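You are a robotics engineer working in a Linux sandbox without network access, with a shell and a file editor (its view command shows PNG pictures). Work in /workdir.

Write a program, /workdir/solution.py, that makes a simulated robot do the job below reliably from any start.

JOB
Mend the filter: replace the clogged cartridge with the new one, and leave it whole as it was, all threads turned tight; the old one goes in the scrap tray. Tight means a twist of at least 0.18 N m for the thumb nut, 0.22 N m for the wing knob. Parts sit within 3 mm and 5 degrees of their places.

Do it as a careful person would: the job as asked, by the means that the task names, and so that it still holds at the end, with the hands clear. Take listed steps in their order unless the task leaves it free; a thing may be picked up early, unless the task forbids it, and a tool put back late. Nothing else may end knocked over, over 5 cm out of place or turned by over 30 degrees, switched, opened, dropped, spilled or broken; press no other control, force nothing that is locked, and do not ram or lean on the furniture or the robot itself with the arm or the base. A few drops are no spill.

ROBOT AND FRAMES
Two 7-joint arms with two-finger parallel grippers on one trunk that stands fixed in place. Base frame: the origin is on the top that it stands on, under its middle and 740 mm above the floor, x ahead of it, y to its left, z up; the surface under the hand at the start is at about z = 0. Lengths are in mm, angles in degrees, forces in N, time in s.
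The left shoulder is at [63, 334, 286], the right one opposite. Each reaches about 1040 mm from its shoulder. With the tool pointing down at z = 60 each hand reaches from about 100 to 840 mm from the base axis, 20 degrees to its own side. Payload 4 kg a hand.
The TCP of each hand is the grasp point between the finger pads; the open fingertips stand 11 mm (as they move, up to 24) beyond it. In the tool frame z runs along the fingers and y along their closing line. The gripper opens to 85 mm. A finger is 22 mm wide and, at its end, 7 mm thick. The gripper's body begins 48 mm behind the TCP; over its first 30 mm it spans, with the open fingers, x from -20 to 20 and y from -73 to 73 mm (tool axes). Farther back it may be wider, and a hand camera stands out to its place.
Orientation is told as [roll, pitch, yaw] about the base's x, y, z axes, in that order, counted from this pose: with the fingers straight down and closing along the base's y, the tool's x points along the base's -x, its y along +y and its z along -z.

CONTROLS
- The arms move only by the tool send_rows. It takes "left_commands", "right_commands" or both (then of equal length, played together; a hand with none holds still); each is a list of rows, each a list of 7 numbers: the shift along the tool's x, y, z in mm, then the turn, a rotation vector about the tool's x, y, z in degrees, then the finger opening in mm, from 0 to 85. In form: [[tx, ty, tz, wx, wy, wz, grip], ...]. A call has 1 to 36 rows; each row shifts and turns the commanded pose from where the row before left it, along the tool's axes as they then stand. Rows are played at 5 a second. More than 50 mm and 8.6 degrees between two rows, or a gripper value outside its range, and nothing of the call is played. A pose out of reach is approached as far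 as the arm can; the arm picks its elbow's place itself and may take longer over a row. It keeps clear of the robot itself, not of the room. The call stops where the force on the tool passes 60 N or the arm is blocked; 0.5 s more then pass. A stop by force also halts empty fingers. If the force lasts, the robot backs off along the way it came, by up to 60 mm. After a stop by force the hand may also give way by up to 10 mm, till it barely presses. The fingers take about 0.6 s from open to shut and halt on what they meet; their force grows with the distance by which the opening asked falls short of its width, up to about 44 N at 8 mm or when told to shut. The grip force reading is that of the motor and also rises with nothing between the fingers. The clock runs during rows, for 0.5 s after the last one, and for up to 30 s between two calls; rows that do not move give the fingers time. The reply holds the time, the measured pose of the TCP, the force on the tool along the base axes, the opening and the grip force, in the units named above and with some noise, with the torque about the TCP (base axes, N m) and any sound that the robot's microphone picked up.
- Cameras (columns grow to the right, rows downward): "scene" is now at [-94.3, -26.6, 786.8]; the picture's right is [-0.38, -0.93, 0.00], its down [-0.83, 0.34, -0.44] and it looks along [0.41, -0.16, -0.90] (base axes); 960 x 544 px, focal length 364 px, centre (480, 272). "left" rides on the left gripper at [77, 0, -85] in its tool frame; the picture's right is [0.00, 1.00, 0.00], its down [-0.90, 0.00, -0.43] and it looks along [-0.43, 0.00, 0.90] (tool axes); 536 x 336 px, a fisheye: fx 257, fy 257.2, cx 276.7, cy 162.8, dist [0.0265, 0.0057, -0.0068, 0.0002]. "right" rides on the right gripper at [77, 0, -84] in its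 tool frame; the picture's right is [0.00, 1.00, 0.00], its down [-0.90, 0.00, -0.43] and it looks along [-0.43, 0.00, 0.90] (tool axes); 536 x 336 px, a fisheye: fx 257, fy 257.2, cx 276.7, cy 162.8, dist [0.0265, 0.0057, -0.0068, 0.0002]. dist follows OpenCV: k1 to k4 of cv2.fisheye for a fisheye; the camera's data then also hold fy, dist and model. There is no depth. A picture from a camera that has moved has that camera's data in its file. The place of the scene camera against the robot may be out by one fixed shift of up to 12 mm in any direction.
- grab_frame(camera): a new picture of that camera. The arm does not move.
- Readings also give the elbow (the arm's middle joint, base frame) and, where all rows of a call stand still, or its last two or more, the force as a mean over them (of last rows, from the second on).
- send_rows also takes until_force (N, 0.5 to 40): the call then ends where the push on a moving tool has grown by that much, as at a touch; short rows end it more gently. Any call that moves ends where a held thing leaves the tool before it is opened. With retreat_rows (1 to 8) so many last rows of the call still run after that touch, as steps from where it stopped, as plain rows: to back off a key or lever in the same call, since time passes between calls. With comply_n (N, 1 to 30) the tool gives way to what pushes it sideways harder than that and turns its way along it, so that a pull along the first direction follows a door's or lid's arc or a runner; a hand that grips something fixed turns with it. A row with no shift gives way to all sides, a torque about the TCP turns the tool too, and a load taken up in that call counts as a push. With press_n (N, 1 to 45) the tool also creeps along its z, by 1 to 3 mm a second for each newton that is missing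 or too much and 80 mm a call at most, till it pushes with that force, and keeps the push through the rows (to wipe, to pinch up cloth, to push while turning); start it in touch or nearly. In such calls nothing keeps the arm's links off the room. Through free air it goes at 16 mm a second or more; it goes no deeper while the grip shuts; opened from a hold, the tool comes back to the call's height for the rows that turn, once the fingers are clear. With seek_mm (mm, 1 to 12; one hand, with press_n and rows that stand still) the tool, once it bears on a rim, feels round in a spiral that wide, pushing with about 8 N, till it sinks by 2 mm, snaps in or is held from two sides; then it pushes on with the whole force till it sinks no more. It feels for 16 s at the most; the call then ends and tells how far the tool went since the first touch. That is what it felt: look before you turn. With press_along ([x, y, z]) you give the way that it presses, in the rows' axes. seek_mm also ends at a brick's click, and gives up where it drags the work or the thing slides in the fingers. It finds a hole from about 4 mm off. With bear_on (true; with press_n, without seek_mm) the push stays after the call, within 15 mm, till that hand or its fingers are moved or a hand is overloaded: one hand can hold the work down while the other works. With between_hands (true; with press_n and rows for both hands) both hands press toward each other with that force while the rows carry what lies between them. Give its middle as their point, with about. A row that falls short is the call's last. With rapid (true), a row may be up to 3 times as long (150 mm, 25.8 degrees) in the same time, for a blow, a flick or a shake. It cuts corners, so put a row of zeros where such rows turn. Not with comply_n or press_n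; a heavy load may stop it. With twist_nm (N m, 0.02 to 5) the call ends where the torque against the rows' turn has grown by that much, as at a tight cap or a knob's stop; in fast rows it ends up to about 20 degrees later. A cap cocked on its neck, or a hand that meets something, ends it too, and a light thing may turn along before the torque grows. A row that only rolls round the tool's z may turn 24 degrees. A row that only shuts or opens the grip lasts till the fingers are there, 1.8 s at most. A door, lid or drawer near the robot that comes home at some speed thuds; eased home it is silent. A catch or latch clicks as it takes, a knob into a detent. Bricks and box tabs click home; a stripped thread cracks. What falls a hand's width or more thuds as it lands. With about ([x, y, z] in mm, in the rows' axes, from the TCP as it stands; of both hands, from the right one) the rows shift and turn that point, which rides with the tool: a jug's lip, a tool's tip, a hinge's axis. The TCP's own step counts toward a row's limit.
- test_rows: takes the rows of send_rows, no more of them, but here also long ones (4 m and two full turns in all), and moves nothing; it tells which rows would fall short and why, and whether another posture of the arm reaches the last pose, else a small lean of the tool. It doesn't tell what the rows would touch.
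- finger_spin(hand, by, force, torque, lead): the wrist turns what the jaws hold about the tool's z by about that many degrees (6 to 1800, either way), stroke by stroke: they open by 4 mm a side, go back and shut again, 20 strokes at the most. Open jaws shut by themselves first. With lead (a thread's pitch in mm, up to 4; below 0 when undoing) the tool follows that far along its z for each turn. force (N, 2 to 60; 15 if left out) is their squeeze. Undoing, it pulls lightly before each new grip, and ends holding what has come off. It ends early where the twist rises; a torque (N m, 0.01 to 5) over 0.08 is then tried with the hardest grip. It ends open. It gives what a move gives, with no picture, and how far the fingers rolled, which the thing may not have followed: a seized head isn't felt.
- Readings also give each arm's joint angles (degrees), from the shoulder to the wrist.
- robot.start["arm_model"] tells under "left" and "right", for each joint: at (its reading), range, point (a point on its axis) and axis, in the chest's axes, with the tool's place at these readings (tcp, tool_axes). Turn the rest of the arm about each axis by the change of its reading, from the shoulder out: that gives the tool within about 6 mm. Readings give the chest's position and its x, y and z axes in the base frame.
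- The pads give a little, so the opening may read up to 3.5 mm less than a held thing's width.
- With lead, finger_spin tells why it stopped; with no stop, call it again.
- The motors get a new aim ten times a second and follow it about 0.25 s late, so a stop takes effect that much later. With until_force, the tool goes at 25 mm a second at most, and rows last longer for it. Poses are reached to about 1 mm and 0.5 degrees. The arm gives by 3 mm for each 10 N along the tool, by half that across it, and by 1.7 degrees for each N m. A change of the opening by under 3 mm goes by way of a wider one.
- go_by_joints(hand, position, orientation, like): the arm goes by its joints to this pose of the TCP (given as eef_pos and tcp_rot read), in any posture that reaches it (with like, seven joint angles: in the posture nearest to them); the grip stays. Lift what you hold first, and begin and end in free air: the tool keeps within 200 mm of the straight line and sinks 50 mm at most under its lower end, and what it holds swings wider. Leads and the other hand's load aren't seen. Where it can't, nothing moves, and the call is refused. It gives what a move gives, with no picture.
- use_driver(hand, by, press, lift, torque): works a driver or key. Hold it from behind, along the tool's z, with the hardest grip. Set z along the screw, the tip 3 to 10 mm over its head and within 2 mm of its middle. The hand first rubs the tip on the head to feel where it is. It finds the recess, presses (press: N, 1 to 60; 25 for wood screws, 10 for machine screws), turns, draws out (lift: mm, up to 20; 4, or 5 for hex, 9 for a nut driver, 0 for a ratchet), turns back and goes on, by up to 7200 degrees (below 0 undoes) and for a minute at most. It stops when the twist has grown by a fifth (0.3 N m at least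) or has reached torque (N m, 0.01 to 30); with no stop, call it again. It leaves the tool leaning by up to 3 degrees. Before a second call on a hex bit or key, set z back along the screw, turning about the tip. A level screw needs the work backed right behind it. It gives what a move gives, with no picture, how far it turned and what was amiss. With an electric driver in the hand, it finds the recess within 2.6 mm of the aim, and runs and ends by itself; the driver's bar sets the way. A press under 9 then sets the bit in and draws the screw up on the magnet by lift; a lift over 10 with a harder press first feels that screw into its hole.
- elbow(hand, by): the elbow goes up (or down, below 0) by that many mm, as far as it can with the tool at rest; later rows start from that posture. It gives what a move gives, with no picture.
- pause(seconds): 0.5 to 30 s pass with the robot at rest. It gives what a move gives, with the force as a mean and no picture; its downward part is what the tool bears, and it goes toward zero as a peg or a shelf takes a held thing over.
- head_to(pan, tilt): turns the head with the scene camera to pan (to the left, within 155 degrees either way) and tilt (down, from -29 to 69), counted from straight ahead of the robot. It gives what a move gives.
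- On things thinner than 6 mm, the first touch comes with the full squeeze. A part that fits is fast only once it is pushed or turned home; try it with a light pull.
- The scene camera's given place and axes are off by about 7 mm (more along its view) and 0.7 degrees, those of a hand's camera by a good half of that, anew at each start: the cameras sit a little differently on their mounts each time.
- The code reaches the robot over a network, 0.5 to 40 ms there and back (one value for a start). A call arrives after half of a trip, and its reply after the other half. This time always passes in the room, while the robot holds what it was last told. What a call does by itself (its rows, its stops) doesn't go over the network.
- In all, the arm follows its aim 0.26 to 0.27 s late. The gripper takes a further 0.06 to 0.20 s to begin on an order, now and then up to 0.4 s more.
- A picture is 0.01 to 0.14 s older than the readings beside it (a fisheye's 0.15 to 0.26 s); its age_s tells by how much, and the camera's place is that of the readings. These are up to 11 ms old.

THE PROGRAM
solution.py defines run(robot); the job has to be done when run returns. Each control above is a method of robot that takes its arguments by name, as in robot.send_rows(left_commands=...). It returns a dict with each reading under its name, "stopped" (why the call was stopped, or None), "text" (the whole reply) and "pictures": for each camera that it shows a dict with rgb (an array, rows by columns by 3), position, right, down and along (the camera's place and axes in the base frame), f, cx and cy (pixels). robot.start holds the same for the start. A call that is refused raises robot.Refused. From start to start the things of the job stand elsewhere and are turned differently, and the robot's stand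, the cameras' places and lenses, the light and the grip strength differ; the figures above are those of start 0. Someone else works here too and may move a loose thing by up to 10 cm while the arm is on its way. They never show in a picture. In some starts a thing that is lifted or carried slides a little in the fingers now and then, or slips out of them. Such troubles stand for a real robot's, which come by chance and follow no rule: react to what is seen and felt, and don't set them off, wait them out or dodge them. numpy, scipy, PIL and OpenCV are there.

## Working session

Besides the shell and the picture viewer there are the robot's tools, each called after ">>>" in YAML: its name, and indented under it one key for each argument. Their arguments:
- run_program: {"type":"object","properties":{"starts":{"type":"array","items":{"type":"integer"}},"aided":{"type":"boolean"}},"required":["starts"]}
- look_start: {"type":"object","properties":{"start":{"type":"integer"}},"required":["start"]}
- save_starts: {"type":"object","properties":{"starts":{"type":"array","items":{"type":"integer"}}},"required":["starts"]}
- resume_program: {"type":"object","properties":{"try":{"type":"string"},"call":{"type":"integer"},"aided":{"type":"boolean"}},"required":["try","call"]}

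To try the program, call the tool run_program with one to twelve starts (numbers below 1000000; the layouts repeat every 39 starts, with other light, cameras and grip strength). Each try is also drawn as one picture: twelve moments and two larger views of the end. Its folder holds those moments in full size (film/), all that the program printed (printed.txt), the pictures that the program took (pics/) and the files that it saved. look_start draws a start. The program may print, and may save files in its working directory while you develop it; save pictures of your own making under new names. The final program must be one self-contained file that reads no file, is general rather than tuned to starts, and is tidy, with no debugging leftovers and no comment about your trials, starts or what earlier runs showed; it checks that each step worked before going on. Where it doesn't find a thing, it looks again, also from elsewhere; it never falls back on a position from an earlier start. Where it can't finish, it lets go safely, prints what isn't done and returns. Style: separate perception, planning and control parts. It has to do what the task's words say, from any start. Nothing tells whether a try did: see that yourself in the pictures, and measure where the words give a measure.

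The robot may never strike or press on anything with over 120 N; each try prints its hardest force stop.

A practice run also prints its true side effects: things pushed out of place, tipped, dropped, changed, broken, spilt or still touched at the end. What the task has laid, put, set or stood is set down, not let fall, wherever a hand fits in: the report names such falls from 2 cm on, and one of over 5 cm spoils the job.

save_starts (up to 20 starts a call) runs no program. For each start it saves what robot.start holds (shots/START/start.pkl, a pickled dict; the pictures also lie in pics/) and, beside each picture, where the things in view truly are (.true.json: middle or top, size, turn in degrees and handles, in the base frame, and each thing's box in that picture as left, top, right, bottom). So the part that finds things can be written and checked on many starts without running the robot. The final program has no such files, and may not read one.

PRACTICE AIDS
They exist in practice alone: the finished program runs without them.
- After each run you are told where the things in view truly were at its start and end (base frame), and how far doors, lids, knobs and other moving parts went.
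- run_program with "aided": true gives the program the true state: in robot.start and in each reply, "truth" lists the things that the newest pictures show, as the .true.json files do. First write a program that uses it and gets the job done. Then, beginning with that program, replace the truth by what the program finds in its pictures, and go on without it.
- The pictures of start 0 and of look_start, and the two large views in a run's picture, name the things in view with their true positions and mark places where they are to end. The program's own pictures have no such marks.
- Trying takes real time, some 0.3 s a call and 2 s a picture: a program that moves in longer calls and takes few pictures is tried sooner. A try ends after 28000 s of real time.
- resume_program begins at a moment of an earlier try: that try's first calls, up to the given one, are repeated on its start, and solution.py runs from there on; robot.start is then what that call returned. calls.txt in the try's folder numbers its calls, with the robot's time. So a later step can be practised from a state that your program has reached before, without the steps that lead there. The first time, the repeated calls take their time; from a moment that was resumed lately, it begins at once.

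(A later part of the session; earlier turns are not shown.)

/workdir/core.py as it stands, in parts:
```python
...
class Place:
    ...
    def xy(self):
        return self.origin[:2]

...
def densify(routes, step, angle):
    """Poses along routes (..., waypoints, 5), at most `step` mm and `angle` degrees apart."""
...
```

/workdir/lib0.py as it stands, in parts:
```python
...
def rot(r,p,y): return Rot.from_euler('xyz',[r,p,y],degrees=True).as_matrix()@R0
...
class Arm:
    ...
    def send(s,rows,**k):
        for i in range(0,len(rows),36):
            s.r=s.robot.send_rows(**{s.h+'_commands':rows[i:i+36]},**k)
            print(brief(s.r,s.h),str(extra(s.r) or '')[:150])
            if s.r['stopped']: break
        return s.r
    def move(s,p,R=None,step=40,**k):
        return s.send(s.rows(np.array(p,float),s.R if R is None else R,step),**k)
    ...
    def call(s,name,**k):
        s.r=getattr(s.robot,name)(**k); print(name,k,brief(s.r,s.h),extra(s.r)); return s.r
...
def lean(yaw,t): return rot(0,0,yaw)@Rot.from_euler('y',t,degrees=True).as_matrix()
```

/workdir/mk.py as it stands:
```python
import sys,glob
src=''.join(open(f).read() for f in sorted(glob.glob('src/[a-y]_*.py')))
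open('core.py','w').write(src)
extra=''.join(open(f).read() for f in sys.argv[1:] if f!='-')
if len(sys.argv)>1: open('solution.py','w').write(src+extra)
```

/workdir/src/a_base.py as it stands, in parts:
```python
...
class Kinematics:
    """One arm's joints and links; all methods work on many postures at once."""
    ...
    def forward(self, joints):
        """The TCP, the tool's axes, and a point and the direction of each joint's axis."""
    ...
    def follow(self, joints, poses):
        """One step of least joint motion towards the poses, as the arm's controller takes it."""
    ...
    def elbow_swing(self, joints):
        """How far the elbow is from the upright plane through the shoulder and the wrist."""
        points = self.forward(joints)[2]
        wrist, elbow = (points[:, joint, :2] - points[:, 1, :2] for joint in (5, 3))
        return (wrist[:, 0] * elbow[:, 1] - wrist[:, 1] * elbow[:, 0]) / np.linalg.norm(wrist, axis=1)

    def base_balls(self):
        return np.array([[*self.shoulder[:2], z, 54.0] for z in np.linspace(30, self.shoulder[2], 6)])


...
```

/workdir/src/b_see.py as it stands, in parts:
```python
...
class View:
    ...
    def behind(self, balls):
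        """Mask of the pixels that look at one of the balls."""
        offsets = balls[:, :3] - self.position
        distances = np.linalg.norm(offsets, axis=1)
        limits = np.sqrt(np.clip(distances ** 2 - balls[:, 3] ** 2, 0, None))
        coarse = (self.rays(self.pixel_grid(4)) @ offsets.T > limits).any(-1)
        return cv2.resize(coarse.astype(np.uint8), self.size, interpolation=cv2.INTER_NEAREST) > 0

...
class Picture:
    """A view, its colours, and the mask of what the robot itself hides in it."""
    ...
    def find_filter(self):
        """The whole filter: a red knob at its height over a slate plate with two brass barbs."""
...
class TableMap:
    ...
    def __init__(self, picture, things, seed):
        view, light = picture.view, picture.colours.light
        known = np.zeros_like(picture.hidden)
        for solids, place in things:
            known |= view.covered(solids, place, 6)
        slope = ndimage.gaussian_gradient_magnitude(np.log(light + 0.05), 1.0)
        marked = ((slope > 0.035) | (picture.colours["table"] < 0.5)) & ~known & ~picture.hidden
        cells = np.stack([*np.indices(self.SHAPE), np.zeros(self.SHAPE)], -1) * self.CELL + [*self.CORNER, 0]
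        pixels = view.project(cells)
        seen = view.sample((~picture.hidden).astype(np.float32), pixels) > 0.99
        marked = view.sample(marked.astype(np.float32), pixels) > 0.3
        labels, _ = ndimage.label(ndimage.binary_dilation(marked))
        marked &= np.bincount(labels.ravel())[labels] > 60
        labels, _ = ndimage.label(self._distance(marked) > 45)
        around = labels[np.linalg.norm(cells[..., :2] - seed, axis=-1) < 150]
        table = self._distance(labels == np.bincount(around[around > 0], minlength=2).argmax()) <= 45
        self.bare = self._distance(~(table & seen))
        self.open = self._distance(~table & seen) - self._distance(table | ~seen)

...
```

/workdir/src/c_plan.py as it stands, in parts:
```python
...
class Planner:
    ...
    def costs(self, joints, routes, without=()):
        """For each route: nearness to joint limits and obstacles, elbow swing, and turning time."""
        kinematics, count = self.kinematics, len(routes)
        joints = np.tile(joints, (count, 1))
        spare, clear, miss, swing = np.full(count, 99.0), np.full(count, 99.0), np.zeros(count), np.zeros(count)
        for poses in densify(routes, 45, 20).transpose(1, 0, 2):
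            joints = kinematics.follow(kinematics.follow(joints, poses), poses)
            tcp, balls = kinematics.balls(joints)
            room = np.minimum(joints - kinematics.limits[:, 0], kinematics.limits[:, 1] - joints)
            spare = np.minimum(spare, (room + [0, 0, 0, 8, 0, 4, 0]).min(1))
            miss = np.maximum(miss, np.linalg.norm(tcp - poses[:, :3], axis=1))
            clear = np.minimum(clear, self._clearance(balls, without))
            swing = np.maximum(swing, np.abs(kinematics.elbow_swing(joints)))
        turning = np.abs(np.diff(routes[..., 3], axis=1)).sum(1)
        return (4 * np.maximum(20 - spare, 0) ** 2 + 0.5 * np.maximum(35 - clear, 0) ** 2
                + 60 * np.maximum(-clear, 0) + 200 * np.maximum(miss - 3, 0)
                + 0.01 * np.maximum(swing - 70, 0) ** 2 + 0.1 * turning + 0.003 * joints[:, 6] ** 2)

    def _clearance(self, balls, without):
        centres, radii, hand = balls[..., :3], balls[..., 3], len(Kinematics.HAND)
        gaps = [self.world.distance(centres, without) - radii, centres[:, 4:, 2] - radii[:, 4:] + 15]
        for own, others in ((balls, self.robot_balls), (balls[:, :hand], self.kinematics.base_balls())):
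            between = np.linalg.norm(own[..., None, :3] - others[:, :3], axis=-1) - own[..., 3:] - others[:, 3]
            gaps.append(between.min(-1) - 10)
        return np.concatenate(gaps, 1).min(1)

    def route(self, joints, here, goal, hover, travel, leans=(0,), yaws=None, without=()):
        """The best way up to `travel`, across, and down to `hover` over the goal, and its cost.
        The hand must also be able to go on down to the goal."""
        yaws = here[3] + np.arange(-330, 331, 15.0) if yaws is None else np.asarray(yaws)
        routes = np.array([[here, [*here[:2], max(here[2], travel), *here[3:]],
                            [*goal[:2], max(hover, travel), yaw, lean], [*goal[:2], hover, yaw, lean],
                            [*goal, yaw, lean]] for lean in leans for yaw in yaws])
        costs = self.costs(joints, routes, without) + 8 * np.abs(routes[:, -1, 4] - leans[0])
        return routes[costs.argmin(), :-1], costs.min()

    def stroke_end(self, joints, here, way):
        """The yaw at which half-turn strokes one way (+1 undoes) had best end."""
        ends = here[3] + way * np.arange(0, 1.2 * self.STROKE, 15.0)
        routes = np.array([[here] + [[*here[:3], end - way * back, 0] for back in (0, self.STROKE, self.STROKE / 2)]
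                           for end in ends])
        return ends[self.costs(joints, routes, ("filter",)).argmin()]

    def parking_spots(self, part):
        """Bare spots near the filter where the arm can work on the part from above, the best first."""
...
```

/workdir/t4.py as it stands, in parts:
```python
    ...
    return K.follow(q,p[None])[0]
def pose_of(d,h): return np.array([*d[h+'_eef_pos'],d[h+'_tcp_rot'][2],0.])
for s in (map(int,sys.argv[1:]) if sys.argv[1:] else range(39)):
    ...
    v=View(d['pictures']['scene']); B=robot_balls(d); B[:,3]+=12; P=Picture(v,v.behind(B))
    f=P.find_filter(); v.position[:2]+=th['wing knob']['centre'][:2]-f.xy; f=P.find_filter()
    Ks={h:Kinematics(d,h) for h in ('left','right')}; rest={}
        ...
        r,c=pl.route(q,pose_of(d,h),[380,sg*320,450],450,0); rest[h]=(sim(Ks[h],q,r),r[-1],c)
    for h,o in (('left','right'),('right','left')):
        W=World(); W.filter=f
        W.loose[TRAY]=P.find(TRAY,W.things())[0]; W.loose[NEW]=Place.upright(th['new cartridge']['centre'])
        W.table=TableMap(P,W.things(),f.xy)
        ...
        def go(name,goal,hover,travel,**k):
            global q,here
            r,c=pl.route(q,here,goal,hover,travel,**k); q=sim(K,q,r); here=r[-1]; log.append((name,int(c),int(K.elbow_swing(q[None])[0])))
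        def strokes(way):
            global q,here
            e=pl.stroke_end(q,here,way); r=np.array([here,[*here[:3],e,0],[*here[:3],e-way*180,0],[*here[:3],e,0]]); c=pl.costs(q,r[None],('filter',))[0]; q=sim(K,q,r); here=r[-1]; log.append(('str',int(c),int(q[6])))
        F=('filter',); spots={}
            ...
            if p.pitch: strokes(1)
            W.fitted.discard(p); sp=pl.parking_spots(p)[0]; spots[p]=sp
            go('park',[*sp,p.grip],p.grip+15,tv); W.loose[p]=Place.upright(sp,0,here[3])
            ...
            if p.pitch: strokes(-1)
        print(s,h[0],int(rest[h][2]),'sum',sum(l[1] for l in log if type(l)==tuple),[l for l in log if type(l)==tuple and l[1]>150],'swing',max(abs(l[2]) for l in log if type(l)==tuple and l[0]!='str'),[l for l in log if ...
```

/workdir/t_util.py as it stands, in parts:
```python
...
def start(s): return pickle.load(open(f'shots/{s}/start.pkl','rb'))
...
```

```bash
cd /workdir && cat > exp.py <<'E'
def run(robot):
    A=Arm(robot,'right')
    def st(): print('   ',A.r['right_joint angles'],A.r['right_elbow'],A.r['clock'])
    st()
    A.move([380,-320,450],rot(0,0,-60)); st()
    A.move([215,0,250],rot(0,0,-120)); st()
    A.call('elbow',hand='right',by=300); st()
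    A.move([215,0,200],lean(-30,35)); st()
    A.call('elbow',hand='right',by=300); st()
    A.move([215,0,200],lean(-120,0)); st()
    A.move([215,0,200],lean(-200,35)); st()
    A.call('elbow',hand='right',by=300); st()
    A.call('elbow',hand='right',by=-40); st()
    A.call('elbow',hand='right',by=300); st()
    A.move([270,-320,200],lean(-90,35)); st()
    A.call('elbow',hand='right',by=300); st()
    A.move([270,-320,100],lean(-90,35)); st()
    A.move([240,-250,100],lean(-90,0)); st()
    A.move([240,-250,50],lean(-90,0)); st()
    A.call('elbow',hand='right',by=300); st()
    for dz in (0.4,0.6,0.9,1.5):
        try: A.send([[0,0,-dz,0,0,22,85]])
        except robot.Refused as e: print(dz,e)
E
cat lib0.py exp.py > solution.py
```

```text
(no output)
```

>>> run_program:
  starts: [0]

```text
start 0: the program ran to its end; ended at 21 s after 20 calls; force stops 0; side effects: none; picture: runs/021_start0/film.png
truly, at the start (base frame, mm): new cartridge middle [389.0, -147.0, 20.0], turned -105.0 degrees; filter bowl middle [215.0, 0.0, 72.0], turned -90.0 degrees; thumb nut middle [215.0, 0.0, 84.0], turned -90.0 degrees; wing knob middle [215.0, 0.0, 128.0], turned -90.0 degrees; clogged cartridge middle [215.0, 0.0, 55.0], turned -90.0 degrees; scrap tray top [270.0, -320.0, 4.0], turned -90.0 degrees; leaflet middle [579.0, -115.0, 133.0], turned -89.0 degrees; scrap tray middle [270.0, -320.0, 20.0], turned -90.0 degrees
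truly, at the end (base frame, mm): new cartridge middle [389.0, -147.0, 20.0], turned -105.0 degrees; filter bowl middle [215.0, 0.0, 72.0], turned -90.0 degrees; thumb nut middle [215.0, 0.0, 84.0], turned -90.0 degrees; wing knob middle [215.0, 0.0, 128.0], turned -90.0 degrees; clogged cartridge middle [215.0, 0.0, 55.0], turned -90.0 degrees; scrap tray top [270.0, -320.0, 4.0], turned -90.0 degrees; scrap tray middle [270.0, -320.0, 20.0], turned -90.0 degrees; leaflet middle [579.0, -115.0, 133.0], turned -89.0 degrees
=11.9 p=272.1 -317.1 202.4 r=0.1 35.2 -90.0 F=0.3 0.1 -0.7 T=0.01 0.0 0.0 gap=85.3 gf=0.0 q7=-166.8  
    [25.1, 44.5, 101.3, 133.1, -40.1, 101.5, -166.8] [334.7, -215.5, 579.6] 11.9
elbow {'hand': 'right', 'by': 300} t=13.0 p=272.0 -316.9 201.9 r=0.0 34.9 -89.9 F=-0.6 -0.5 -0.2 T=0.01 0.04 0.01 gap=85.3 gf=0.0 q7=-175.1  ['right hand out of reach, approached as far as the arm can: row 1']
    [26.5, 36.4, 95.0, 133.1, -40.3, 93.9, -175.1] [293.2, -225.7, 621.3] 13.0
t=14.2 p=270.1 -320.0 99.0 r=0.0 35.1 -89.9 F=0.3 0.3 0.5 T=-0.01 -0.03 -0.03 gap=85.3 gf=0.0 q7=-155.7  
    [11.4, 53.0, 78.9, 140.4, -54.8, 87.3, -155.7] [398.6, -272.7, 532.8] 14.2
t=15.4 p=264.5 -305.5 98.6 r=-0.3 27.6 -90.4 F=0.0 -0.2 0.3 T=-0.03 -0.01 0.02 gap=85.3 gf=0.1 q7=-170.2  ['right hand out of reach, approached as far as the arm can: row 2 (row 2: joint 4 at its end (1 is at the shoulder); short by 13.0 mm and 7.0 degrees
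    [19.5, 38.1, 72.4, 144.9, -55.8, 68.3, -170.2] [314.0, -250.8, 611.9] 15.4
t=16.2 p=264.5 -305.5 98.6 r=-0.3 27.5 -90.4 F=0.0 0.0 -0.6 T=0.02 0.0 0.0 gap=85.3 gf=0.1 q7=-170.2  ['right hand out of reach, approached as far as the arm can: row 1 (row 1: joint 4 at its end (1 is at the shoulder); short by 19.0 mm and 7.0 degrees
    [19.6, 38.2, 72.5, 144.9, -55.8, 68.3, -170.2] [314.0, -250.8, 611.9] 16.2
elbow {'hand': 'right', 'by': 300} t=17.2 p=264.3 -304.7 99.4 r=-0.3 27.5 -90.4 F=0.1 -0.6 0.0 T=0.0 0.02 0.03 gap=85.3 gf=0.1 q7=-174.1  ['right hand out of reach, approached as far as the arm can: row 1']
    [16.6, 33.8, 65.7, 144.9, -55.0, 63.0, -174.1] [290.5, -272.3, 633.3] 17.2
t=18.4 p=264.8 -304.8 100.1 r=-11.3 25.2 -114.8 F=-0.3 0.0 0.1 T=-0.05 0.04 -0.01 gap=85.3 gf=0.0 q7=-175.4  
t=19.6 p=264.4 -305.2 100.5 r=-18.4 20.7 -133.0 F=0.4 0.5 0.1 T=0.02 -0.02 -0.03 gap=85.3 gf=0.0 q7=-175.5  ['right hand out of reach, approached as far as the arm can: row 1 (row 1: joint 4, 6, 7 at its end (1 is at the shoulder); short by 1.0 mm and 5.0 de
t=20.3 p=263.0 -305.9 100.4 r=-18.4 20.9 -133.0 F=-0.1 1.0 0.6 T=-0.01 -0.01 -0.01 gap=85.3 gf=0.0 q7=-175.0  ['right hand out of reach, approached as far as the arm can: row 1 (row 1: joint 4, 6, 7 at its end (1 is at the shoulder); short by 1.0 mm and 22.0 d
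t=21.1 p=262.8 -306.8 100.3 r=-18.9 20.7 -133.7 F=-0.3 -0.4 0.0 T=0.0 -0.01 0.01 gap=85.3 gf=0.1 q7=-175.4  ['right hand out of reach, approached as far as the arm can: row 1 (row 1: joint 4, 6, 7 at its end (1 is at the shoulder); short by 2.0 mm and 22.0 d
```

```bash
cd /workdir && cut -c1-230 runs/021_start0/printed.txt | head -26
```

```text
    [37.5, 14.1, 62.8, 85.6, -12.5, 87.9, -155.0] [151.8, -270.4, 692.6] 0.0
t=2.2 p=389.1 -332.7 436.8 r=0.1 -0.2 -50.2 F=-0.1 0.8 0.0 T=0.0 0.03 0.0 gap=85.3 gf=0.0 q7=-175.4  ['right hand out of reach, approached as far as the arm can: row 7 (row 7: joint 6, 7 at its end (1 is at the shoulder); short by
    [57.2, 40.2, 123.9, 82.0, -37.3, 117.5, -175.4] [222.7, -108.1, 605.5] 2.2
t=2.9 p=383.1 -328.0 431.4 r=0.5 -0.5 -51.4 F=-0.1 -0.8 -0.4 T=-0.03 0.01 0.02 gap=85.3 gf=0.0 q7=-175.8  ['right hand out of reach, approached as far as the arm can: row 1 (row 1: joint 6, 7 at its end (1 is at the shoulder); sho
    [59.0, 41.0, 125.8, 84.2, -37.3, 116.9, -175.8] [216.4, -98.7, 599.8] 2.9
elbow {'hand': 'right', 'by': 300} t=3.8 p=383.1 -328.1 431.5 r=0.4 -0.4 -51.4 F=-0.3 0.7 -0.3 T=0.01 0.02 0.01 gap=85.3 gf=0.0 q7=-175.8  ['right hand out of reach, approached as far as the arm can: row 1']
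    [58.9, 41.0, 125.8, 84.1, -37.3, 116.9, -175.8] [217.8, -94.3, 599.8] 3.8
t=5.1 p=336.9 -240.1 364.6 r=-1.2 9.2 -45.8 F=-0.7 0.7 0.4 T=0.01 -0.02 -0.03 gap=85.3 gf=0.0 q7=-175.5  ['right hand out of reach, approached as far as the arm can: row 4 (row 4: joint 6, 7 at its end (1 is at the shoulder); shor
    [70.4, 46.0, 124.0, 96.9, -36.9, 117.5, -175.5] [177.4, -45.7, 575.5] 5.1
elbow {'hand': 'right', 'by': 300} t=6.0 p=337.1 -240.5 364.8 r=-1.2 9.2 -45.9 F=0.8 -0.5 -0.7 T=0.01 0.0 -0.01 gap=85.3 gf=0.1 q7=-175.5  ['right hand out of reach, approached as far as the arm can: row 1']
    [70.3, 45.9, 124.0, 96.8, -36.9, 117.5, -175.5] [177.4, -45.7, 575.5] 6.0
t=6.7 p=335.6 -238.6 362.9 r=-1.2 9.1 -45.9 F=0.4 -0.2 0.8 T=-0.02 -0.01 -0.02 gap=85.3 gf=0.1 q7=-175.5  ['right hand out of reach, approached as far as the arm can: row 1 (row 1: joint 6, 7 at its end (1 is at the shoulder); sho
    [70.7, 46.2, 124.2, 97.3, -36.9, 117.4, -175.5] [177.1, -44.9, 574.0] 6.7
t=7.4 p=334.6 -238.2 360.7 r=-0.5 8.9 -46.8 F=0.2 0.5 0.0 T=0.01 0.0 0.02 gap=85.3 gf=0.0 q7=-175.8  ['right hand out of reach, approached as far as the arm can: row 1 (row 1: joint 6, 7 at its end (1 is at the shoulder); short by
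    [71.1, 46.4, 125.1, 98.4, -37.4, 117.0, -175.8] [175.5, -44.4, 571.0] 7.4
elbow {'hand': 'right', 'by': 300} t=8.3 p=334.6 -238.3 360.8 r=-0.5 8.9 -46.8 F=0.0 -0.7 0.2 T=0.02 0.01 0.03 gap=85.3 gf=0.1 q7=-175.8  ['right hand out of reach, approached as far as the arm can: row 1']
    [71.1, 46.4, 125.1, 98.3, -37.3, 117.0, -175.8] [176.2, -42.8, 570.7] 8.3
elbow {'hand': 'right', 'by': -40} t=9.1 p=334.5 -238.3 360.8 r=-0.5 8.9 -46.8 F=0.6 0.0 0.4 T=-0.01 0.01 -0.01 gap=85.3 gf=0.1 q7=-175.8  ['right hand out of reach, approached as far as the arm can: row 1']
    [71.1, 46.4, 125.1, 98.3, -37.3, 117.0, -175.8] [176.2, -42.8, 570.7] 9.1
elbow {'hand': 'right', 'by': 300} t=10.0 p=334.5 -238.3 360.8 r=-0.5 8.9 -46.8 F=0.6 -0.4 -0.1 T=0.0 0.02 -0.01 gap=85.3 gf=0.1 q7=-175.8  ['right hand out of reach, approached as far as the arm can: row 1']
    [71.1, 46.4, 125.1, 98.3, -37.3, 117.0, -175.8] [176.2, -42.8, 570.7] 10.0
t=11.9 p=272.1 -317.1 202.4 r=0.1 35.2 -90.0 F=0.3 0.1 -0.7 T=0.01 0.0 0.0 gap=85.3 gf=0.0 q7=-166.8  
    [25.1, 44.5, 101.3, 133.1, -40.1, 101.5, -166.8] [334.7, -215.5, 579.6] 11.9
elbow {'hand': 'right', 'by': 300} t=13.0 p=272.0 -316.9 201.9 r=0.0 34.9 -89.9 F=-0.6 -0.5 -0.2 T=0.01 0.04 0.01 gap=85.3 gf=0.0 q7=-175.1  ['right hand out of reach, approached as far as the arm can: row 1']
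    [26.5, 36.4, 95.0, 133.1, -40.3, 93.9, -175.1] [293.2, -225.7, 621.3] 13.0
t=14.2 p=270.1 -320.0 99.0 r=0.0 35.1 -89.9 F=0.3 0.3 0.5 T=-0.01 -0.03 -0.03 gap=85.3 gf=0.0 q7=-155.7  
```

```bash
cd /workdir && cat > t5.py <<'E'
from t_util import *
d=start(0)
for h in ('left','right'):
    K=Kinematics(d,h); print(h,K.directions[6],K.zero)
    q=K.zero[None]; p0=np.array([*d[h+'_eef_pos'],0,0.])
    for p in densify(np.array([p0,[380,-320,450,-60,0] if h=='right' else [380,320,450,-60,0]]),20,8):
        q=K.follow(K.follow(q,p[None]),p[None]); print(p,q[0].round(),K.elbow_swing(q))
E
python3 t5.py
```

```text
left [ 0.  0. -1.] [ 36.85  27.76  -1.13  50.47   0.54 101.77 142.26]
[454.34  41.75 415.12  -3.75   0.  ] [ 35.  25.  -2.  54.   1. 101. 147.] [5.43]
[449.39  60.3  417.45  -7.5    0.  ] [ 33.  23.  -2.  57.   1. 100. 152.] [6.24]
[444.43  78.85 419.78 -11.25   0.  ] [ 31.  21.  -3.  60.   1.  99. 157.] [6.83]
[439.48  97.4  422.1  -15.     0.  ] [ 29.  19.  -3.  63.   1.  99. 163.] [7.15]
[434.52 115.95 424.43 -18.75   0.  ] [ 27.  17.  -4.  65.   1.  98. 168.] [7.18]
[429.56 134.5  426.75 -22.5    0.  ] [ 25.  15.  -4.  67.   1.  98. 174.] [6.93]
[424.61 153.05 429.07 -26.25   0.  ] [ 23.  13.  -4.  69.   1.  98. 180.] [6.43]
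[419.65 171.6  431.4  -30.     0.  ] [ 21.  11.  -4.  71.   1.  98. 186.] [5.7]
[414.69 190.15 433.73 -33.75   0.  ] [ 18.  10.  -4.  73.   1.  98. 192.] [4.82]
[409.74 208.7  436.05 -37.5    0.  ] [ 16.   8.  -3.  74.   0.  98. 198.] [3.84]
[404.78 227.25 438.38 -41.25   0.  ] [ 14.   7.  -3.  75.   0.  98. 205.] [2.84]
[399.82 245.8  440.7  -45.     0.  ] [ 12.   5.  -2.  76.   0.  98. 211.] [1.89]
[394.87 264.35 443.02 -48.75   0.  ] [ 10.   4.  -1.  77.   0.  99. 218.] [1.06]
[389.91 282.9  445.35 -52.5    0.  ] [  8.   3.   0.  78.  -0.  99. 225.] [0.41]
[384.96 301.45 447.68 -56.25   0.  ] [  6.   2.   1.  79.  -0.  99. 232.] [-0.03]
[380. 320. 450. -60.   0.] [  4.   1.   3.  79.  -0. 100. 239.] [-0.24]
right [-0.  0.  1.] [  37.54   14.1    62.83   85.59  -12.53   87.89 -154.97]
[ 431.19 -388.43  380.26   -7.5     0.  ] [  41.   13.   65.   85.  -11.   89. -165.] [72.33]
[ 423.88 -378.65  390.23  -15.      0.  ] [  46.   11.   67.   85.  -10.   91. -174.] [66.57]
[ 416.56 -368.88  400.19  -22.5     0.  ] [  50.    9.   68.   84.   -9.   92. -185.] [59.56]
[ 409.25 -359.1   410.15  -30.      0.  ] [  54.    8.   70.   84.   -7.   93. -195.] [51.09]
[ 401.94 -349.32  420.11  -37.5     0.  ] [  59.    6.   71.   83.   -6.   95. -206.] [40.91]
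[ 394.62 -339.55  430.07  -45.      0.  ] [  63.    4.   71.   82.   -4.   96. -217.] [28.87]
[ 387.31 -329.77  440.04  -52.5     0.  ] [  67.    2.   71.   81.   -2.   98. -229.] [15.36]
[ 380. -320.  450.  -60.    0.] [  70.   -0.   69.   80.    0.  100. -241.] [1.87]
```

```bash
cd /workdir && cat > exp.py <<'E'
def run(robot):
    A=Arm(robot,'right')
    def st(): print('   ',A.r['right_joint angles'],A.r['right_elbow'],A.r['clock'])
    st()
    A.move([380,-320,450],rot(0,0,100)); st()
    A.move([215,0,250],rot(0,0,230)); st()
    A.call('elbow',hand='right',by=300); st()
    A.move([215,0,200],lean(330,35)); st()
    A.call('elbow',hand='right',by=300); st()
    A.move([215,0,200],lean(240,0)); st()
    A.move([215,0,200],lean(160,35)); st()
    A.call('elbow',hand='right',by=300); st()
    A.call('elbow',hand='right',by=-40); st()
    A.call('elbow',hand='right',by=300); st()
    A.move([215,0,200],lean(280,35)); st()
    A.move([270,-320,200],lean(360,35)); st()
    A.call('elbow',hand='right',by=300); st()
    A.move([270,-320,100],lean(360,35)); st()
E
cat lib0.py exp.py > solution.py
```

```text
(no output)
```

>>> run_program:
  starts: [0]

```text
start 0: the program ran to its end; ended at 36 s after 14 calls; force stops 0; side effects: none; picture: runs/022_start0/film.png
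truly, at the start (base frame, mm): new cartridge middle [389.0, -147.0, 20.0], turned -105.0 degrees; filter bowl middle [215.0, 0.0, 72.0], turned -90.0 degrees; thumb nut middle [215.0, 0.0, 84.0], turned -90.0 degrees; wing knob middle [215.0, 0.0, 128.0], turned -90.0 degrees; clogged cartridge middle [215.0, 0.0, 55.0], turned -90.0 degrees; scrap tray top [270.0, -320.0, 4.0], turned -90.0 degrees; leaflet middle [579.0, -115.0, 133.0], turned -89.0 degrees; scrap tray middle [270.0, -320.0, 20.0], turned -90.0 degrees
truly, at the end (base frame, mm): new cartridge middle [389.0, -147.0, 20.0], turned -105.0 degrees; filter bowl middle [215.0, 0.0, 72.0], turned -90.0 degrees; thumb nut middle [215.0, 0.0, 84.0], turned -90.0 degrees; wing knob middle [215.0, 0.0, 128.0], turned -90.0 degrees; clogged cartridge middle [215.0, 0.0, 55.0], turned -90.0 degrees; scrap tray top [270.0, -320.0, 4.0], turned -90.0 degrees; scrap tray middle [270.0, -320.0, 20.0], turned -90.0 degrees; leaflet middle [579.0, -115.0, 133.0], turned -89.0 degrees
 approached as far as the arm can: row 1']
    [76.0, 11.9, 14.3, 105.0, -3.2, 63.8, -10.9] [86.8, -242.3, 696.8] 8.1
t=11.5 p=212.4 -1.1 202.5 r=0.2 35.1 -29.5 F=-0.8 0.7 0.4 T=0.0 -0.03 -0.03 gap=85.3 gf=0.0 q7=126.3  
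    [24.1, 24.3, -18.5, 110.6, -29.4, 61.7, 126.3] [218.4, -263.7, 670.5] 11.5
elbow {'hand': 'right', 'by': 300} t=12.3 p=212.6 -1.5 202.4 r=0.1 35.1 -29.8 F=0.8 -0.5 -0.7 T=0.01 0.0 -0.01 gap=85.3 gf=0.1 q7=126.1  ['right hand out of reach, approached as far as the arm can: row 1']
    [24.1, 24.2, -18.4, 110.6, -29.4, 61.7, 126.1] [218.4, -263.7, 670.5] 12.3
t=15.3 p=215.3 0.8 200.4 r=0.3 0.0 -119.7 F=-0.5 -0.3 -0.4 T=-0.01 0.01 0.0 gap=85.3 gf=0.1 q7=3.3  
    [83.3, 15.4, 23.0, 111.0, -7.0, 55.0, 3.3] [80.0, -217.5, 692.8] 15.3
t=18.1 p=213.2 -0.2 199.6 r=-0.2 35.0 159.8 F=0.1 0.4 0.7 T=-0.03 0.02 -0.05 gap=85.3 gf=0.1 q7=-96.8  
    [135.7, 35.4, 65.4, 112.6, 3.9, 53.8, -96.8] [-109.2, -147.9, 626.5] 18.1
elbow {'hand': 'right', 'by': 300} t=20.3 p=213.7 -0.7 199.4 r=0.0 34.9 160.0 F=0.7 0.4 0.1 T=-0.02 0.0 -0.01 gap=85.3 gf=0.0 q7=-124.4  ['right hand out of reach, approached as far as the arm can: row 1']
    [108.1, 23.7, 22.0, 111.8, 28.5, 60.4, -124.4] [11.0, -164.0, 668.0] 20.3
elbow {'hand': 'right', 'by': -40} t=22.4 p=214.1 -0.9 199.4 r=0.0 35.0 160.0 F=-0.6 0.4 0.6 T=-0.02 0.0 0.0 gap=85.3 gf=0.1 q7=-99.1  []
    [134.3, 34.0, 62.6, 112.6, 6.1, 53.9, -99.1] [-101.7, -150.0, 632.4] 22.4
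elbow {'hand': 'right', 'by': 300} t=24.3 p=214.0 -0.8 199.5 r=0.0 34.9 159.9 F=0.6 -0.1 0.3 T=0.01 -0.04 0.02 gap=85.3 gf=0.0 q7=-120.8  ['right hand out of reach, approached as far as the arm can: row 1']
    [114.0, 24.7, 30.2, 112.0, 25.3, 58.8, -120.8] [-7.1, -163.2, 664.7] 24.3
t=29.2 p=215.4 -0.2 200.8 r=-0.1 34.9 -80.0 F=-0.9 -0.2 0.8 T=0.01 -0.04 -0.02 gap=85.3 gf=0.0 q7=-10.7  
    [154.4, -45.1, 80.5, 137.0, 57.6, 29.5, -10.7] [330.3, -446.7, 585.6] 29.2
t=31.9 p=270.0 -319.2 198.7 r=1.0 35.3 0.3 F=0.5 0.2 -0.2 T=-0.01 -0.02 -0.01 gap=85.3 gf=0.2 q7=88.0  
    [138.3, -85.6, 63.0, 113.0, 35.7, 115.9, 88.0] [379.3, -603.2, 321.5] 31.9
elbow {'hand': 'right', 'by': 300} t=34.9 p=270.3 -318.9 198.6 r=0.1 34.9 0.0 F=-0.4 0.1 0.0 T=-0.01 0.01 -0.03 gap=85.3 gf=0.0 q7=148.1  []
    [136.2, -36.8, 116.7, 113.2, 18.7, 84.4, 148.1] [250.4, -489.2, 627.0] 34.9
t=36.1 p=269.7 -320.7 97.9 r=0.1 35.2 0.1 F=-0.1 -0.4 0.6 T=-0.02 -0.02 0.02 gap=85.3 gf=0.0 q7=142.7  
    [142.7, -48.5, 126.2, 118.6, 28.8, 70.4, 142.7] [316.2, -506.2, 570.6] 36.1
```

```bash
cd /workdir && cut -c1-200 runs/022_start0/printed.txt
```

```text
    [37.5, 14.1, 62.8, 85.6, -12.5, 87.9, -155.0] [151.8, -270.4, 692.6] 0.0
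t=3.2 p=379.7 -320.0 449.3 r=0.0 -0.1 100.1 F=0.2 0.5 -0.2 T=0.03 0.05 0.0 gap=85.3 gf=0.0 q7=-80.6  
    [43.9, 0.3, 43.4, 80.3, -0.3, 99.5, -80.6] [70.7, -332.1, 708.5] 3.2
t=7.3 p=218.4 1.6 247.3 r=0.1 -0.3 -130.3 F=-0.1 -0.9 -0.4 T=-0.02 0.01 0.02 gap=85.3 gf=0.0 q7=-10.9  
    [76.1, 12.0, 14.3, 104.9, -3.2, 63.9, -10.9] [86.4, -245.7, 696.8] 7.3
elbow {'hand': 'right', 'by': 300} t=8.1 p=218.7 1.2 247.5 r=0.1 -0.2 -130.4 F=-0.3 0.7 -0.3 T=0.01 0.02 0.01 gap=85.3 gf=0.0 q7=-10.9  ['right hand out of reach, approached as far as the arm can: row
    [76.0, 11.9, 14.3, 105.0, -3.2, 63.8, -10.9] [86.8, -242.3, 696.8] 8.1
t=11.5 p=212.4 -1.1 202.5 r=0.2 35.1 -29.5 F=-0.8 0.7 0.4 T=0.0 -0.03 -0.03 gap=85.3 gf=0.0 q7=126.3  
    [24.1, 24.3, -18.5, 110.6, -29.4, 61.7, 126.3] [218.4, -263.7, 670.5] 11.5
elbow {'hand': 'right', 'by': 300} t=12.3 p=212.6 -1.5 202.4 r=0.1 35.1 -29.8 F=0.8 -0.5 -0.7 T=0.01 0.0 -0.01 gap=85.3 gf=0.1 q7=126.1  ['right hand out of reach, approached as far as the arm can: ro
    [24.1, 24.2, -18.4, 110.6, -29.4, 61.7, 126.1] [218.4, -263.7, 670.5] 12.3
t=15.3 p=215.3 0.8 200.4 r=0.3 0.0 -119.7 F=-0.5 -0.3 -0.4 T=-0.01 0.01 0.0 gap=85.3 gf=0.1 q7=3.3  
    [83.3, 15.4, 23.0, 111.0, -7.0, 55.0, 3.3] [80.0, -217.5, 692.8] 15.3
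t=18.1 p=213.2 -0.2 199.6 r=-0.2 35.0 159.8 F=0.1 0.4 0.7 T=-0.03 0.02 -0.05 gap=85.3 gf=0.1 q7=-96.8  
    [135.7, 35.4, 65.4, 112.6, 3.9, 53.8, -96.8] [-109.2, -147.9, 626.5] 18.1
elbow {'hand': 'right', 'by': 300} t=20.3 p=213.7 -0.7 199.4 r=0.0 34.9 160.0 F=0.7 0.4 0.1 T=-0.02 0.0 -0.01 gap=85.3 gf=0.0 q7=-124.4  ['right hand out of reach, approached as far as the arm can: ro
    [108.1, 23.7, 22.0, 111.8, 28.5, 60.4, -124.4] [11.0, -164.0, 668.0] 20.3
elbow {'hand': 'right', 'by': -40} t=22.4 p=214.1 -0.9 199.4 r=0.0 35.0 160.0 F=-0.6 0.4 0.6 T=-0.02 0.0 0.0 gap=85.3 gf=0.1 q7=-99.1  []
    [134.3, 34.0, 62.6, 112.6, 6.1, 53.9, -99.1] [-101.7, -150.0, 632.4] 22.4
elbow {'hand': 'right', 'by': 300} t=24.3 p=214.0 -0.8 199.5 r=0.0 34.9 159.9 F=0.6 -0.1 0.3 T=0.01 -0.04 0.02 gap=85.3 gf=0.0 q7=-120.8  ['right hand out of reach, approached as far as the arm can: r
    [114.0, 24.7, 30.2, 112.0, 25.3, 58.8, -120.8] [-7.1, -163.2, 664.7] 24.3
t=29.2 p=215.4 -0.2 200.8 r=-0.1 34.9 -80.0 F=-0.9 -0.2 0.8 T=0.01 -0.04 -0.02 gap=85.3 gf=0.0 q7=-10.7  
    [154.4, -45.1, 80.5, 137.0, 57.6, 29.5, -10.7] [330.3, -446.7, 585.6] 29.2
t=31.9 p=270.0 -319.2 198.7 r=1.0 35.3 0.3 F=0.5 0.2 -0.2 T=-0.01 -0.02 -0.01 gap=85.3 gf=0.2 q7=88.0  
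    [138.3, -85.6, 63.0, 113.0, 35.7, 115.9, 88.0] [379.3, -603.2, 321.5] 31.9
elbow {'hand': 'right', 'by': 300} t=34.9 p=270.3 -318.9 198.6 r=0.1 34.9 0.0 F=-0.4 0.1 0.0 T=-0.01 0.01 -0.03 gap=85.3 gf=0.0 q7=148.1  []
    [136.2, -36.8, 116.7, 113.2, 18.7, 84.4, 148.1] [250.4, -489.2, 627.0] 34.9
t=36.1 p=269.7 -320.7 97.9 r=0.1 35.2 0.1 F=-0.1 -0.4 0.6 T=-0.02 -0.02 0.02 gap=85.3 gf=0.0 q7=142.7  
    [142.7, -48.5, 126.2, 118.6, 28.8, 70.4, 142.7] [316.2, -506.2, 570.6] 36.1
```

```bash
cd /workdir && python3 - <<'E'
s=open('src/c_plan.py').read()
a=s.index("        joints = np.tile(joints, (count, 1))"); b=s.index("    def _clearance(")
s=s[:a]+'''        joints = np.tile(joints, (count, 1))
        spare, clear, miss, swing = np.full(count, 99.0), np.full(count, 99.0), np.zeros(count), np.zeros(count)
        for poses in densify(routes, 45, 20).transpose(1, 0, 2):
            joints = kinematics.follow(kinematics.follow(joints, poses), poses)
            tcp, balls = kinematics.balls(joints)
            room = np.minimum(joints - kinematics.limits[:, 0], kinematics.limits[:, 1] - joints)
            spare = np.minimum(spare, (room * [1, 1, 1, 3, 1, 1.5, 1]).min(1))
            miss = np.maximum(miss, np.linalg.norm(tcp - poses[:, :3], axis=1))
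            clear = np.minimum(clear, self._clearance(balls, without))
            swing = np.maximum(swing, np.abs(kinematics.elbow_swing(joints)))
        turning = np.abs(np.diff(routes[..., 3:], axis=1)).sum((1, 2))
        self.dbg = np.c_[spare, clear, miss, swing]
        return (4 * np.maximum(20 - spare, 0) ** 2 + 0.5 * np.maximum(35 - clear, 0) ** 2
                + 60 * np.maximum(-clear, 0) + 200 * np.maximum(miss - 3, 0)
                + 0.01 * np.maximum(swing - 100, 0) ** 2 + 0.1 * turning + 0.003 * joints[:, 6] ** 2)

'''+s[b:]
a=s.index("        routes = np.array([[here, [*here[:2]"); b=s.index("    def stroke_end(")
s=s[:a]+'''        raised = np.array([*here[:2], max(here[2], travel), *here[3:]])
        ends = [np.array([*goal[:2], max(hover, travel), yaw, lean]) for lean in leans for yaw in yaws]
        routes = np.array([[here, raised, (raised + end) / 2 * [1, 1, 1, 1, kept], end,
                            [*goal[:2], hover, *end[3:]], [*goal, *end[3:]]]
                           for end in ends for kept in ((1, 0) if here[4] + max(leans) > 5 else (1,))])
        costs = self.costs(joints, routes, without) + 8 * np.abs(routes[:, -1, 4] - leans[0])
        self.why = self.dbg[costs.argmin()].round().astype(int).tolist()
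        return routes[costs.argmin(), :-1], costs.min()

'''+s[b:]
open('src/c_plan.py','w').write(s)
s=open('t4.py').read()
s=s.replace("def pose_of",'''def up(K,q,pose):
    q=q[None]
    for _ in range(200):
        tcp,ax,P,D=K.forward(q); J=np.concatenate([np.cross(D,tcp[:,None]-P)/1000,D],2)[0].T
        n=np.linalg.svd(J)[2][-1]; g=np.cross(D[0,:3],P[0,3]-P[0,:3])[:,2]@n[:3]
        if abs(g)<15: break
        q2=K.follow(q+2*np.sign(g)*n,pose[None])
        if (q2<K.limits[:,0]).any() or (q2>K.limits[:,1]).any(): break
        q=q2
    return q[0]
def pose_of''')
s=s.replace("            r,c=pl.route(q,here,goal,hover,travel,**k);","            if abs(K.elbow_swing(q[None])[0])>80 and abs(q[6])<130: q=up(K,q,here)\n            r,c=pl.route(q,here,goal,hover,travel,**k);")
s=s.replace("log.append((name,int(c),int(K.elbow_swing(q[None])[0])))","log.append((name,int(c),pl.why))").replace("log.append(('str',int(c),int(q[6])))","log.append(('str',int(c),pl.dbg[0].round().astype(int).tolist()))")
s=s.replace("'swing',max(abs(l[2]) for l in log if type(l)==tuple and l[0]!='str'),","").replace("l[1]>150","l[1]>300")
s=s.replace("    for h,o in (('left','right'),('right','left')):","    res=[]\n    for h,o in (('left','right'),('right','left')):\n        if h=='left' and f.xy[0]>450: continue")
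s=s.replace("        print(s,h[0],int(rest[h][2]),'sum',sum(l[1] for l in log if type(l)==tuple),","        res.append((sum(l[1] for l in log if type(l)==tuple),h[0],int(rest[h][2]),").replace("round(time.time()-t0,1))","))\n    res.sort(); print(s,*res[0],'| other',res[-1][0],flush=True)")
open('t4.py','w').write(s)
E
python3 mk.py; export OMP_NUM_THREADS=1 OPENBLAS_NUM_THREADS=1; (python3 t4.py $(seq 0 19) > /tmp/a.txt 2>&1 &  python3 t4.py $(seq 20 38) > /tmp/b.txt 2>&1; wait); cat /tmp/a.txt /tmp/b.txt | cut -c1-260
```

```text
0 463 l 17 [] 35.0 [[273, -159], [349, 160], [156, -159]] | other 11086
1 1006 l 16 [] 35.0 [[273, -59], [410, 437], [69, -151]] | other 5258
2 472 l 17 [] 35.0 [[362, 26], [349, 160], [156, -159]] | other 5748
3 863 l 17 [('new', 307, [49, 13, 0, 104])] 35.0 [[223, -109], [324, 108], [294, -25]] | other 8190
4 629 l 17 [] 35.0 [[312, 73], [341, -47], [343, 164]] | other 7241
5 668 l 16 [] 35.0 [[273, -59], [349, 260], [343, 122]] | other 18578
6 368 r 25 [] 45.0 [[573, -232], [421, -149], [685, -232]] | other 368
7 5530 l 17 [('new', 3279, [10, -19, 0, 263]), ('seat', 1171, [21, -5, 0, 41])] 35.0 [[273, -59], [439, -168], [122, -153]] | other 8882
8 1060 l 17 [] 35.0 [[355, -51], [349, 160], [129, -147]] | other 14023
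9 11645 l 17 [('park', 2313, [54, -16, 0, 19]), ('old', 2318, [54, -16, 0, 27]), ('get', 2317, [54, -16, 0, 44]), ('f', 2311, [54, -16, 0, 5])] 35.0 [[243, -40], [391, -26], [325, -251]] | other 15940
10 1721 l 17 [('tray', 378, [41, 8, 0, 110])] 35.0 [[362, 126], [379, 4], [375, 234]] | other 1986
11 922 r 24 [] 35.0 [[273, 209], [15, 165], [349, -110]] | other 3291
12 647 l 17 [] 35.0 [[362, 126], [360, -22], [375, 234]] | other 7286
13 1041 l 17 [] 35.0 [[362, 26], [349, 160], [156, -159]] | other 4265
14 444 l 17 [] 35.0 [[412, 76], [429, -45], [387, 195]] | other 702
15 6003 r 17 [('park', 889, [18, -2, 0, 57]), ('f', 446, [20, 6, 0, 53]), ('tray', 368, [27, 12, 0, 129]), ('new', 459, [24, 7, 0, 135]), ('get', 1016, [54, -4, 0, 10]), ('f', 781, [38, -1, 0, 9])] 35.0 [[-32, 176], [-118, 285], [339, -118]] | other 23053
16 2180 r 22 [('park', 377, [57, 8, 0, 41]), ('f', 374, [57, 8, 0, 22]), ('get', 378, [55, 8, 0, 64]), ('f', 373, [55, 8, 0, 72])] 35.0 [[273, 259], [55, 158], [273, -59]] | other 3000
17 864 l 17 [('new', 390, [63, 11, 0, 166])] 35.0 [[323, -109], [399, 210], [206, -109]] | other 9591
18 438 r 17 [] 45.0 [[573, -232], [421, -149], [435, 9]] | other 438
19 589 l 17 [] 35.0 [[323, -109], [399, 210], [387, 5]] | other 10030
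20 1552 l 214 [('new', 1149, [65, -5, 0, 158])] 35.0 [[362, -23], [379, -145], [337, 95]] | other 75358
21 270 r 17 [] 35.0 [[573, -232], [421, -149], [515, 62]] | other 270
22 656 l 17 [] 35.0 [[143, -147], [310, 214], [310, -114]] | other 6667
23 1072 l 17 [] 35.0 [[300, 97], [360, -172], [343, -27]] | other 44514
24 640 l 17 [] 35.0 [[362, 126], [391, 247], [362, 14]] | other 12973
25 467 r 16 [] 35.0 [[573, -232], [421, -149], [454, 37]] | other 467
26 21316 r 17 [('str', 1622, [0, 32, 0, 147]), ('get', 1492, [2, 21, 0, 93]), ('f', 3385, [1, -12, 0, 41]), ('get', 4455, [-11, 0, 0, 37]), ('f', 3722, [-9, 14, 0, 14]), ('str', 5806, [-18, 32, 0, 56])] 35.0 [[-52, 179], [-157, 249], [210, -14]] | other 28298
27 525 l 17 [] 35.0 [[362, 76], [379, -45], [150, -128]] | other 1372
28 444 r 17 [] 45.0 [[548, -225], [435, 9], [440, -143]] | other 444
29 368 r 103 [] 45.0 [[573, -232], [421, -149], [452, 0]] | other 368
30 1297 r 16 [] 35.0 [[412, 23], [265, 260], [117, 135]] | other 3394
31 354 r 33 [] 45.0 [[573, -232], [421, -149], [484, -284]] | other 354
32 455 l 17 [] 35.0 [[129, -147], [349, 160], [345, 0]] | other 7375
33 4906 l 17 [('park', 1029, [51, -4, 0, 38]), ('old', 1081, [46, -4, 0, 109]), ('get', 1037, [44, -4, 0, 49]), ('f', 1025, [50, -4, 0, 54])] 35.0 [[99, -149], [310, -114], [427, -202]] | other 7454
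34 1349 r 17 [] 35.0 [[124, 151], [232, 287], [323, -59]] | other 3089
35 15853 l 17 [('get', 859, [7, 21, 0, 60]), ('f', 1430, [2, 31, 0, 56]), ('str', 3064, [-7, 99, 0, 34]), ('get', 2981, [-7, 36, 0, 59]), ('f', 1597, [0, 36, 0, 57]), ('get', 1502, [1, 44, 0, 43]), ('f', 1541, [1, 76, 0, 45]), ('str', 2492, [-5, 99, 0, 50])] 3
36 823 l 16 [] 35.0 [[273, -59], [349, 260], [122, -153]] | other 4247
37 1477 l 21 [('tray', 315, [60, 10, 0, 45]), ('new', 444, [47, 7, 0, 68]), ('seat', 364, [40, 10, 0, 69])] 35.0 [[312, -23], [310, -172], [287, 95]] | other 7236
38 5556 l 17 [('park', 331, [78, 10, 0, 73]), ('park', 586, [68, 1, 0, 29]), ('old', 577, [68, 4, 0, 164]), ('tray', 790, [53, -2, 0, 39]), ('new', 509, [63, 5, 0, 133]), ('get', 619, [58, 1, 0, 33]), ('f', 364, [68, 8, 0, 24]), ('get', 384, [80, 8, 0, 13])] 3
```

```bash
cd /workdir && python3 - <<'E'
s=open('src/a_base.py').read()
s=s.replace("for z in np.linspace(30, self.shoulder[2], 6)])","for z in np.linspace(0, self.shoulder[2], 8)])")
open('src/a_base.py','w').write(s)
s=open('src/b_see.py').read()
s=s.replace("known = np.zeros_like(picture.hidden)","known = ndimage.binary_dilation(picture.hidden, iterations=6)").replace("& ~known & ~picture.hidden","& ~known")
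open('src/b_see.py','w').write(s)
s=open('src/c_plan.py').read()
s=s.replace("        return np.concatenate(gaps, 1).min(1)","        self.G.append(np.array([g.min(1) for g in gaps]))\n        return np.concatenate(gaps, 1).min(1)")
s=s.replace("        joints = np.tile(joints, (count, 1))\n","        joints = np.tile(joints, (count, 1)); self.G=[]\n").replace("self.dbg = np.c_[spare, clear, miss, swing]","self.dbg = np.c_[spare, room.argmin(1)+1, np.min(self.G,0).T, swing]")
open('src/c_plan.py','w').write(s)
s=open('t4.py').read()
s=s.replace("f=P.find_filter(); v.position[:2]+=th['wing knob']['centre'][:2]-f.xy; f=P.find_filter()","f=P.find_filter(); v.position[:2]+=th['wing knob']['centre'][:2]-f.xy; P=Picture(v,v.behind(B)); f=P.find_filter()")
s=s.replace("res.sort(); print(s,*res[0],'| other',res[-1][0],flush=True)","res.sort(); print(s,*res[0],'| other',*(res[-1] if res[0][0]>2000 else res[-1][:1]),flush=True)")
s=s.replace("W.fitted.discard(p); sp=pl.parking_spots(p)[0]; spots[p]=sp","""W.fitted.discard(p); S=pl.parking_spots(p); C=[]
            for x in S:
                if all(np.linalg.norm(x-y)>60 for _,y in C):
                    C.append((pl.route(q,here,[*x,p.grip],p.grip+15,tv)[1],x))
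                    if C[-1][0]<150 or len(C)>5: break
            sp=min(C,key=lambda c:c[0])[1]; spots[p]=sp""")
open('t4.py','w').write(s)
E
python3 mk.py; export OMP_NUM_THREADS=1 OPENBLAS_NUM_THREADS=1; (python3 t4.py 7 9 15 16 20 > /tmp/a.txt 2>&1 &  python3 t4.py 26 33 35 38 10 > /tmp/b.txt 2>&1; wait); cat /tmp/a.txt /tmp/b.txt | tr -d "'" | sed 's/, /,/g' | cut -c1-900
```

```text
7 595 r 16 [] 35.0 [[273,-59],[215,290],[-1,178]] | other 1812
9 1193 l 17 [] 35.0 [[243,-40],[358,6],[37,-173]] | other 15875
15 3887 r 17 [(new,467,[20,4,7,71,89,82,106]),(get,730,[46,7,54,155,0,361,100]),(f,685,[33,4,101,183,-1,377,72]),(get,1033,[64,4,43,83,-4,380,67])] 35.0 [[-32,176],[-138,242],[339,-118]] | other 15863 l 16 [(f,539,[9,4,100,198,91,56,143]),(f,513,[9,4,116,199,96,57,142]),(f,1273,[3,4,23,135,69,36,132]),(f,2615,[-5,4,41,160,65,56,55]),(old,715,[8,7,33,106,46,49,81]),(tray,851,[7,7,49,68,36,98,14]),(new,810,[13,7,3,71,36,290,9]),(seat,580,[9,7,29,106,38,96,31]),(get,454,[10,4,55,85,28,50,34]),(f,3741,[-10,4,52,160,72,40,20]),(f,2069,[-2,4,31,183,104,38,53]),(f,706,[7,4,29,199,69,46,58])] 45.0 [[339,-118],[244,74],[-170,200]]
16 685 r 22 [] 35.0 [[273,-59],[36,164],[337,144]] | other 773
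20 1560 l 214 [(new,1157,[66,4,70,71,-5,279,159])] 35.0 [[362,-23],[379,-144],[337,95]] | other 74892
26 1182 r 17 [(tray,407,[31,4,42,75,62,79,293])] 35.0 [[-32,176],[210,-14],[237,194]] | other 16550
33 903 l 17 [] 35.0 [[99,-149],[310,-114],[337,94]] | other 1150
35 15691 l 17 [(get,840,[7,5,21,85,165,194,61]),(f,1410,[2,5,31,160,122,238,57]),(str,3036,[-7,5,102,246,156,189,35]),(get,2950,[-7,5,36,155,124,200,60]),(f,1583,[1,5,36,183,116,239,58]),(get,1489,[1,4,44,83,159,176,44]),(f,1526,[1,5,76,199,137,178,46]),(str,2470,[-5,5,102,246,156,190,51])] 35.0 [[350,197],[395,-59],[387,94]] | other 18557 r 100 [(get,1175,[4,7,22,85,143,205,57]),(f,1100,[4,5,23,160,157,311,55]),(str,3764,[-10,5,105,246,156,267,75]),(get,3434,[-9,7,59,155,32,272,114]),(f,1819,[-1,5,91,183,32,290,110]),(get,1850,[-1,7,50,83,46,293,111]),(f,1781,[-1,5,109,199,46,289,106]),(str,3188,[-8,5,105,246,156,269,90])] 35.0 [[206,209],[100,145],[395,-59]]
38 708 l 17 [] 35.0 [[305,1],[287,-195],[299,110]] | other 6034
10 497 r 19 [] 35.0 [[362,126],[379,4],[74,151]] | other 533
```

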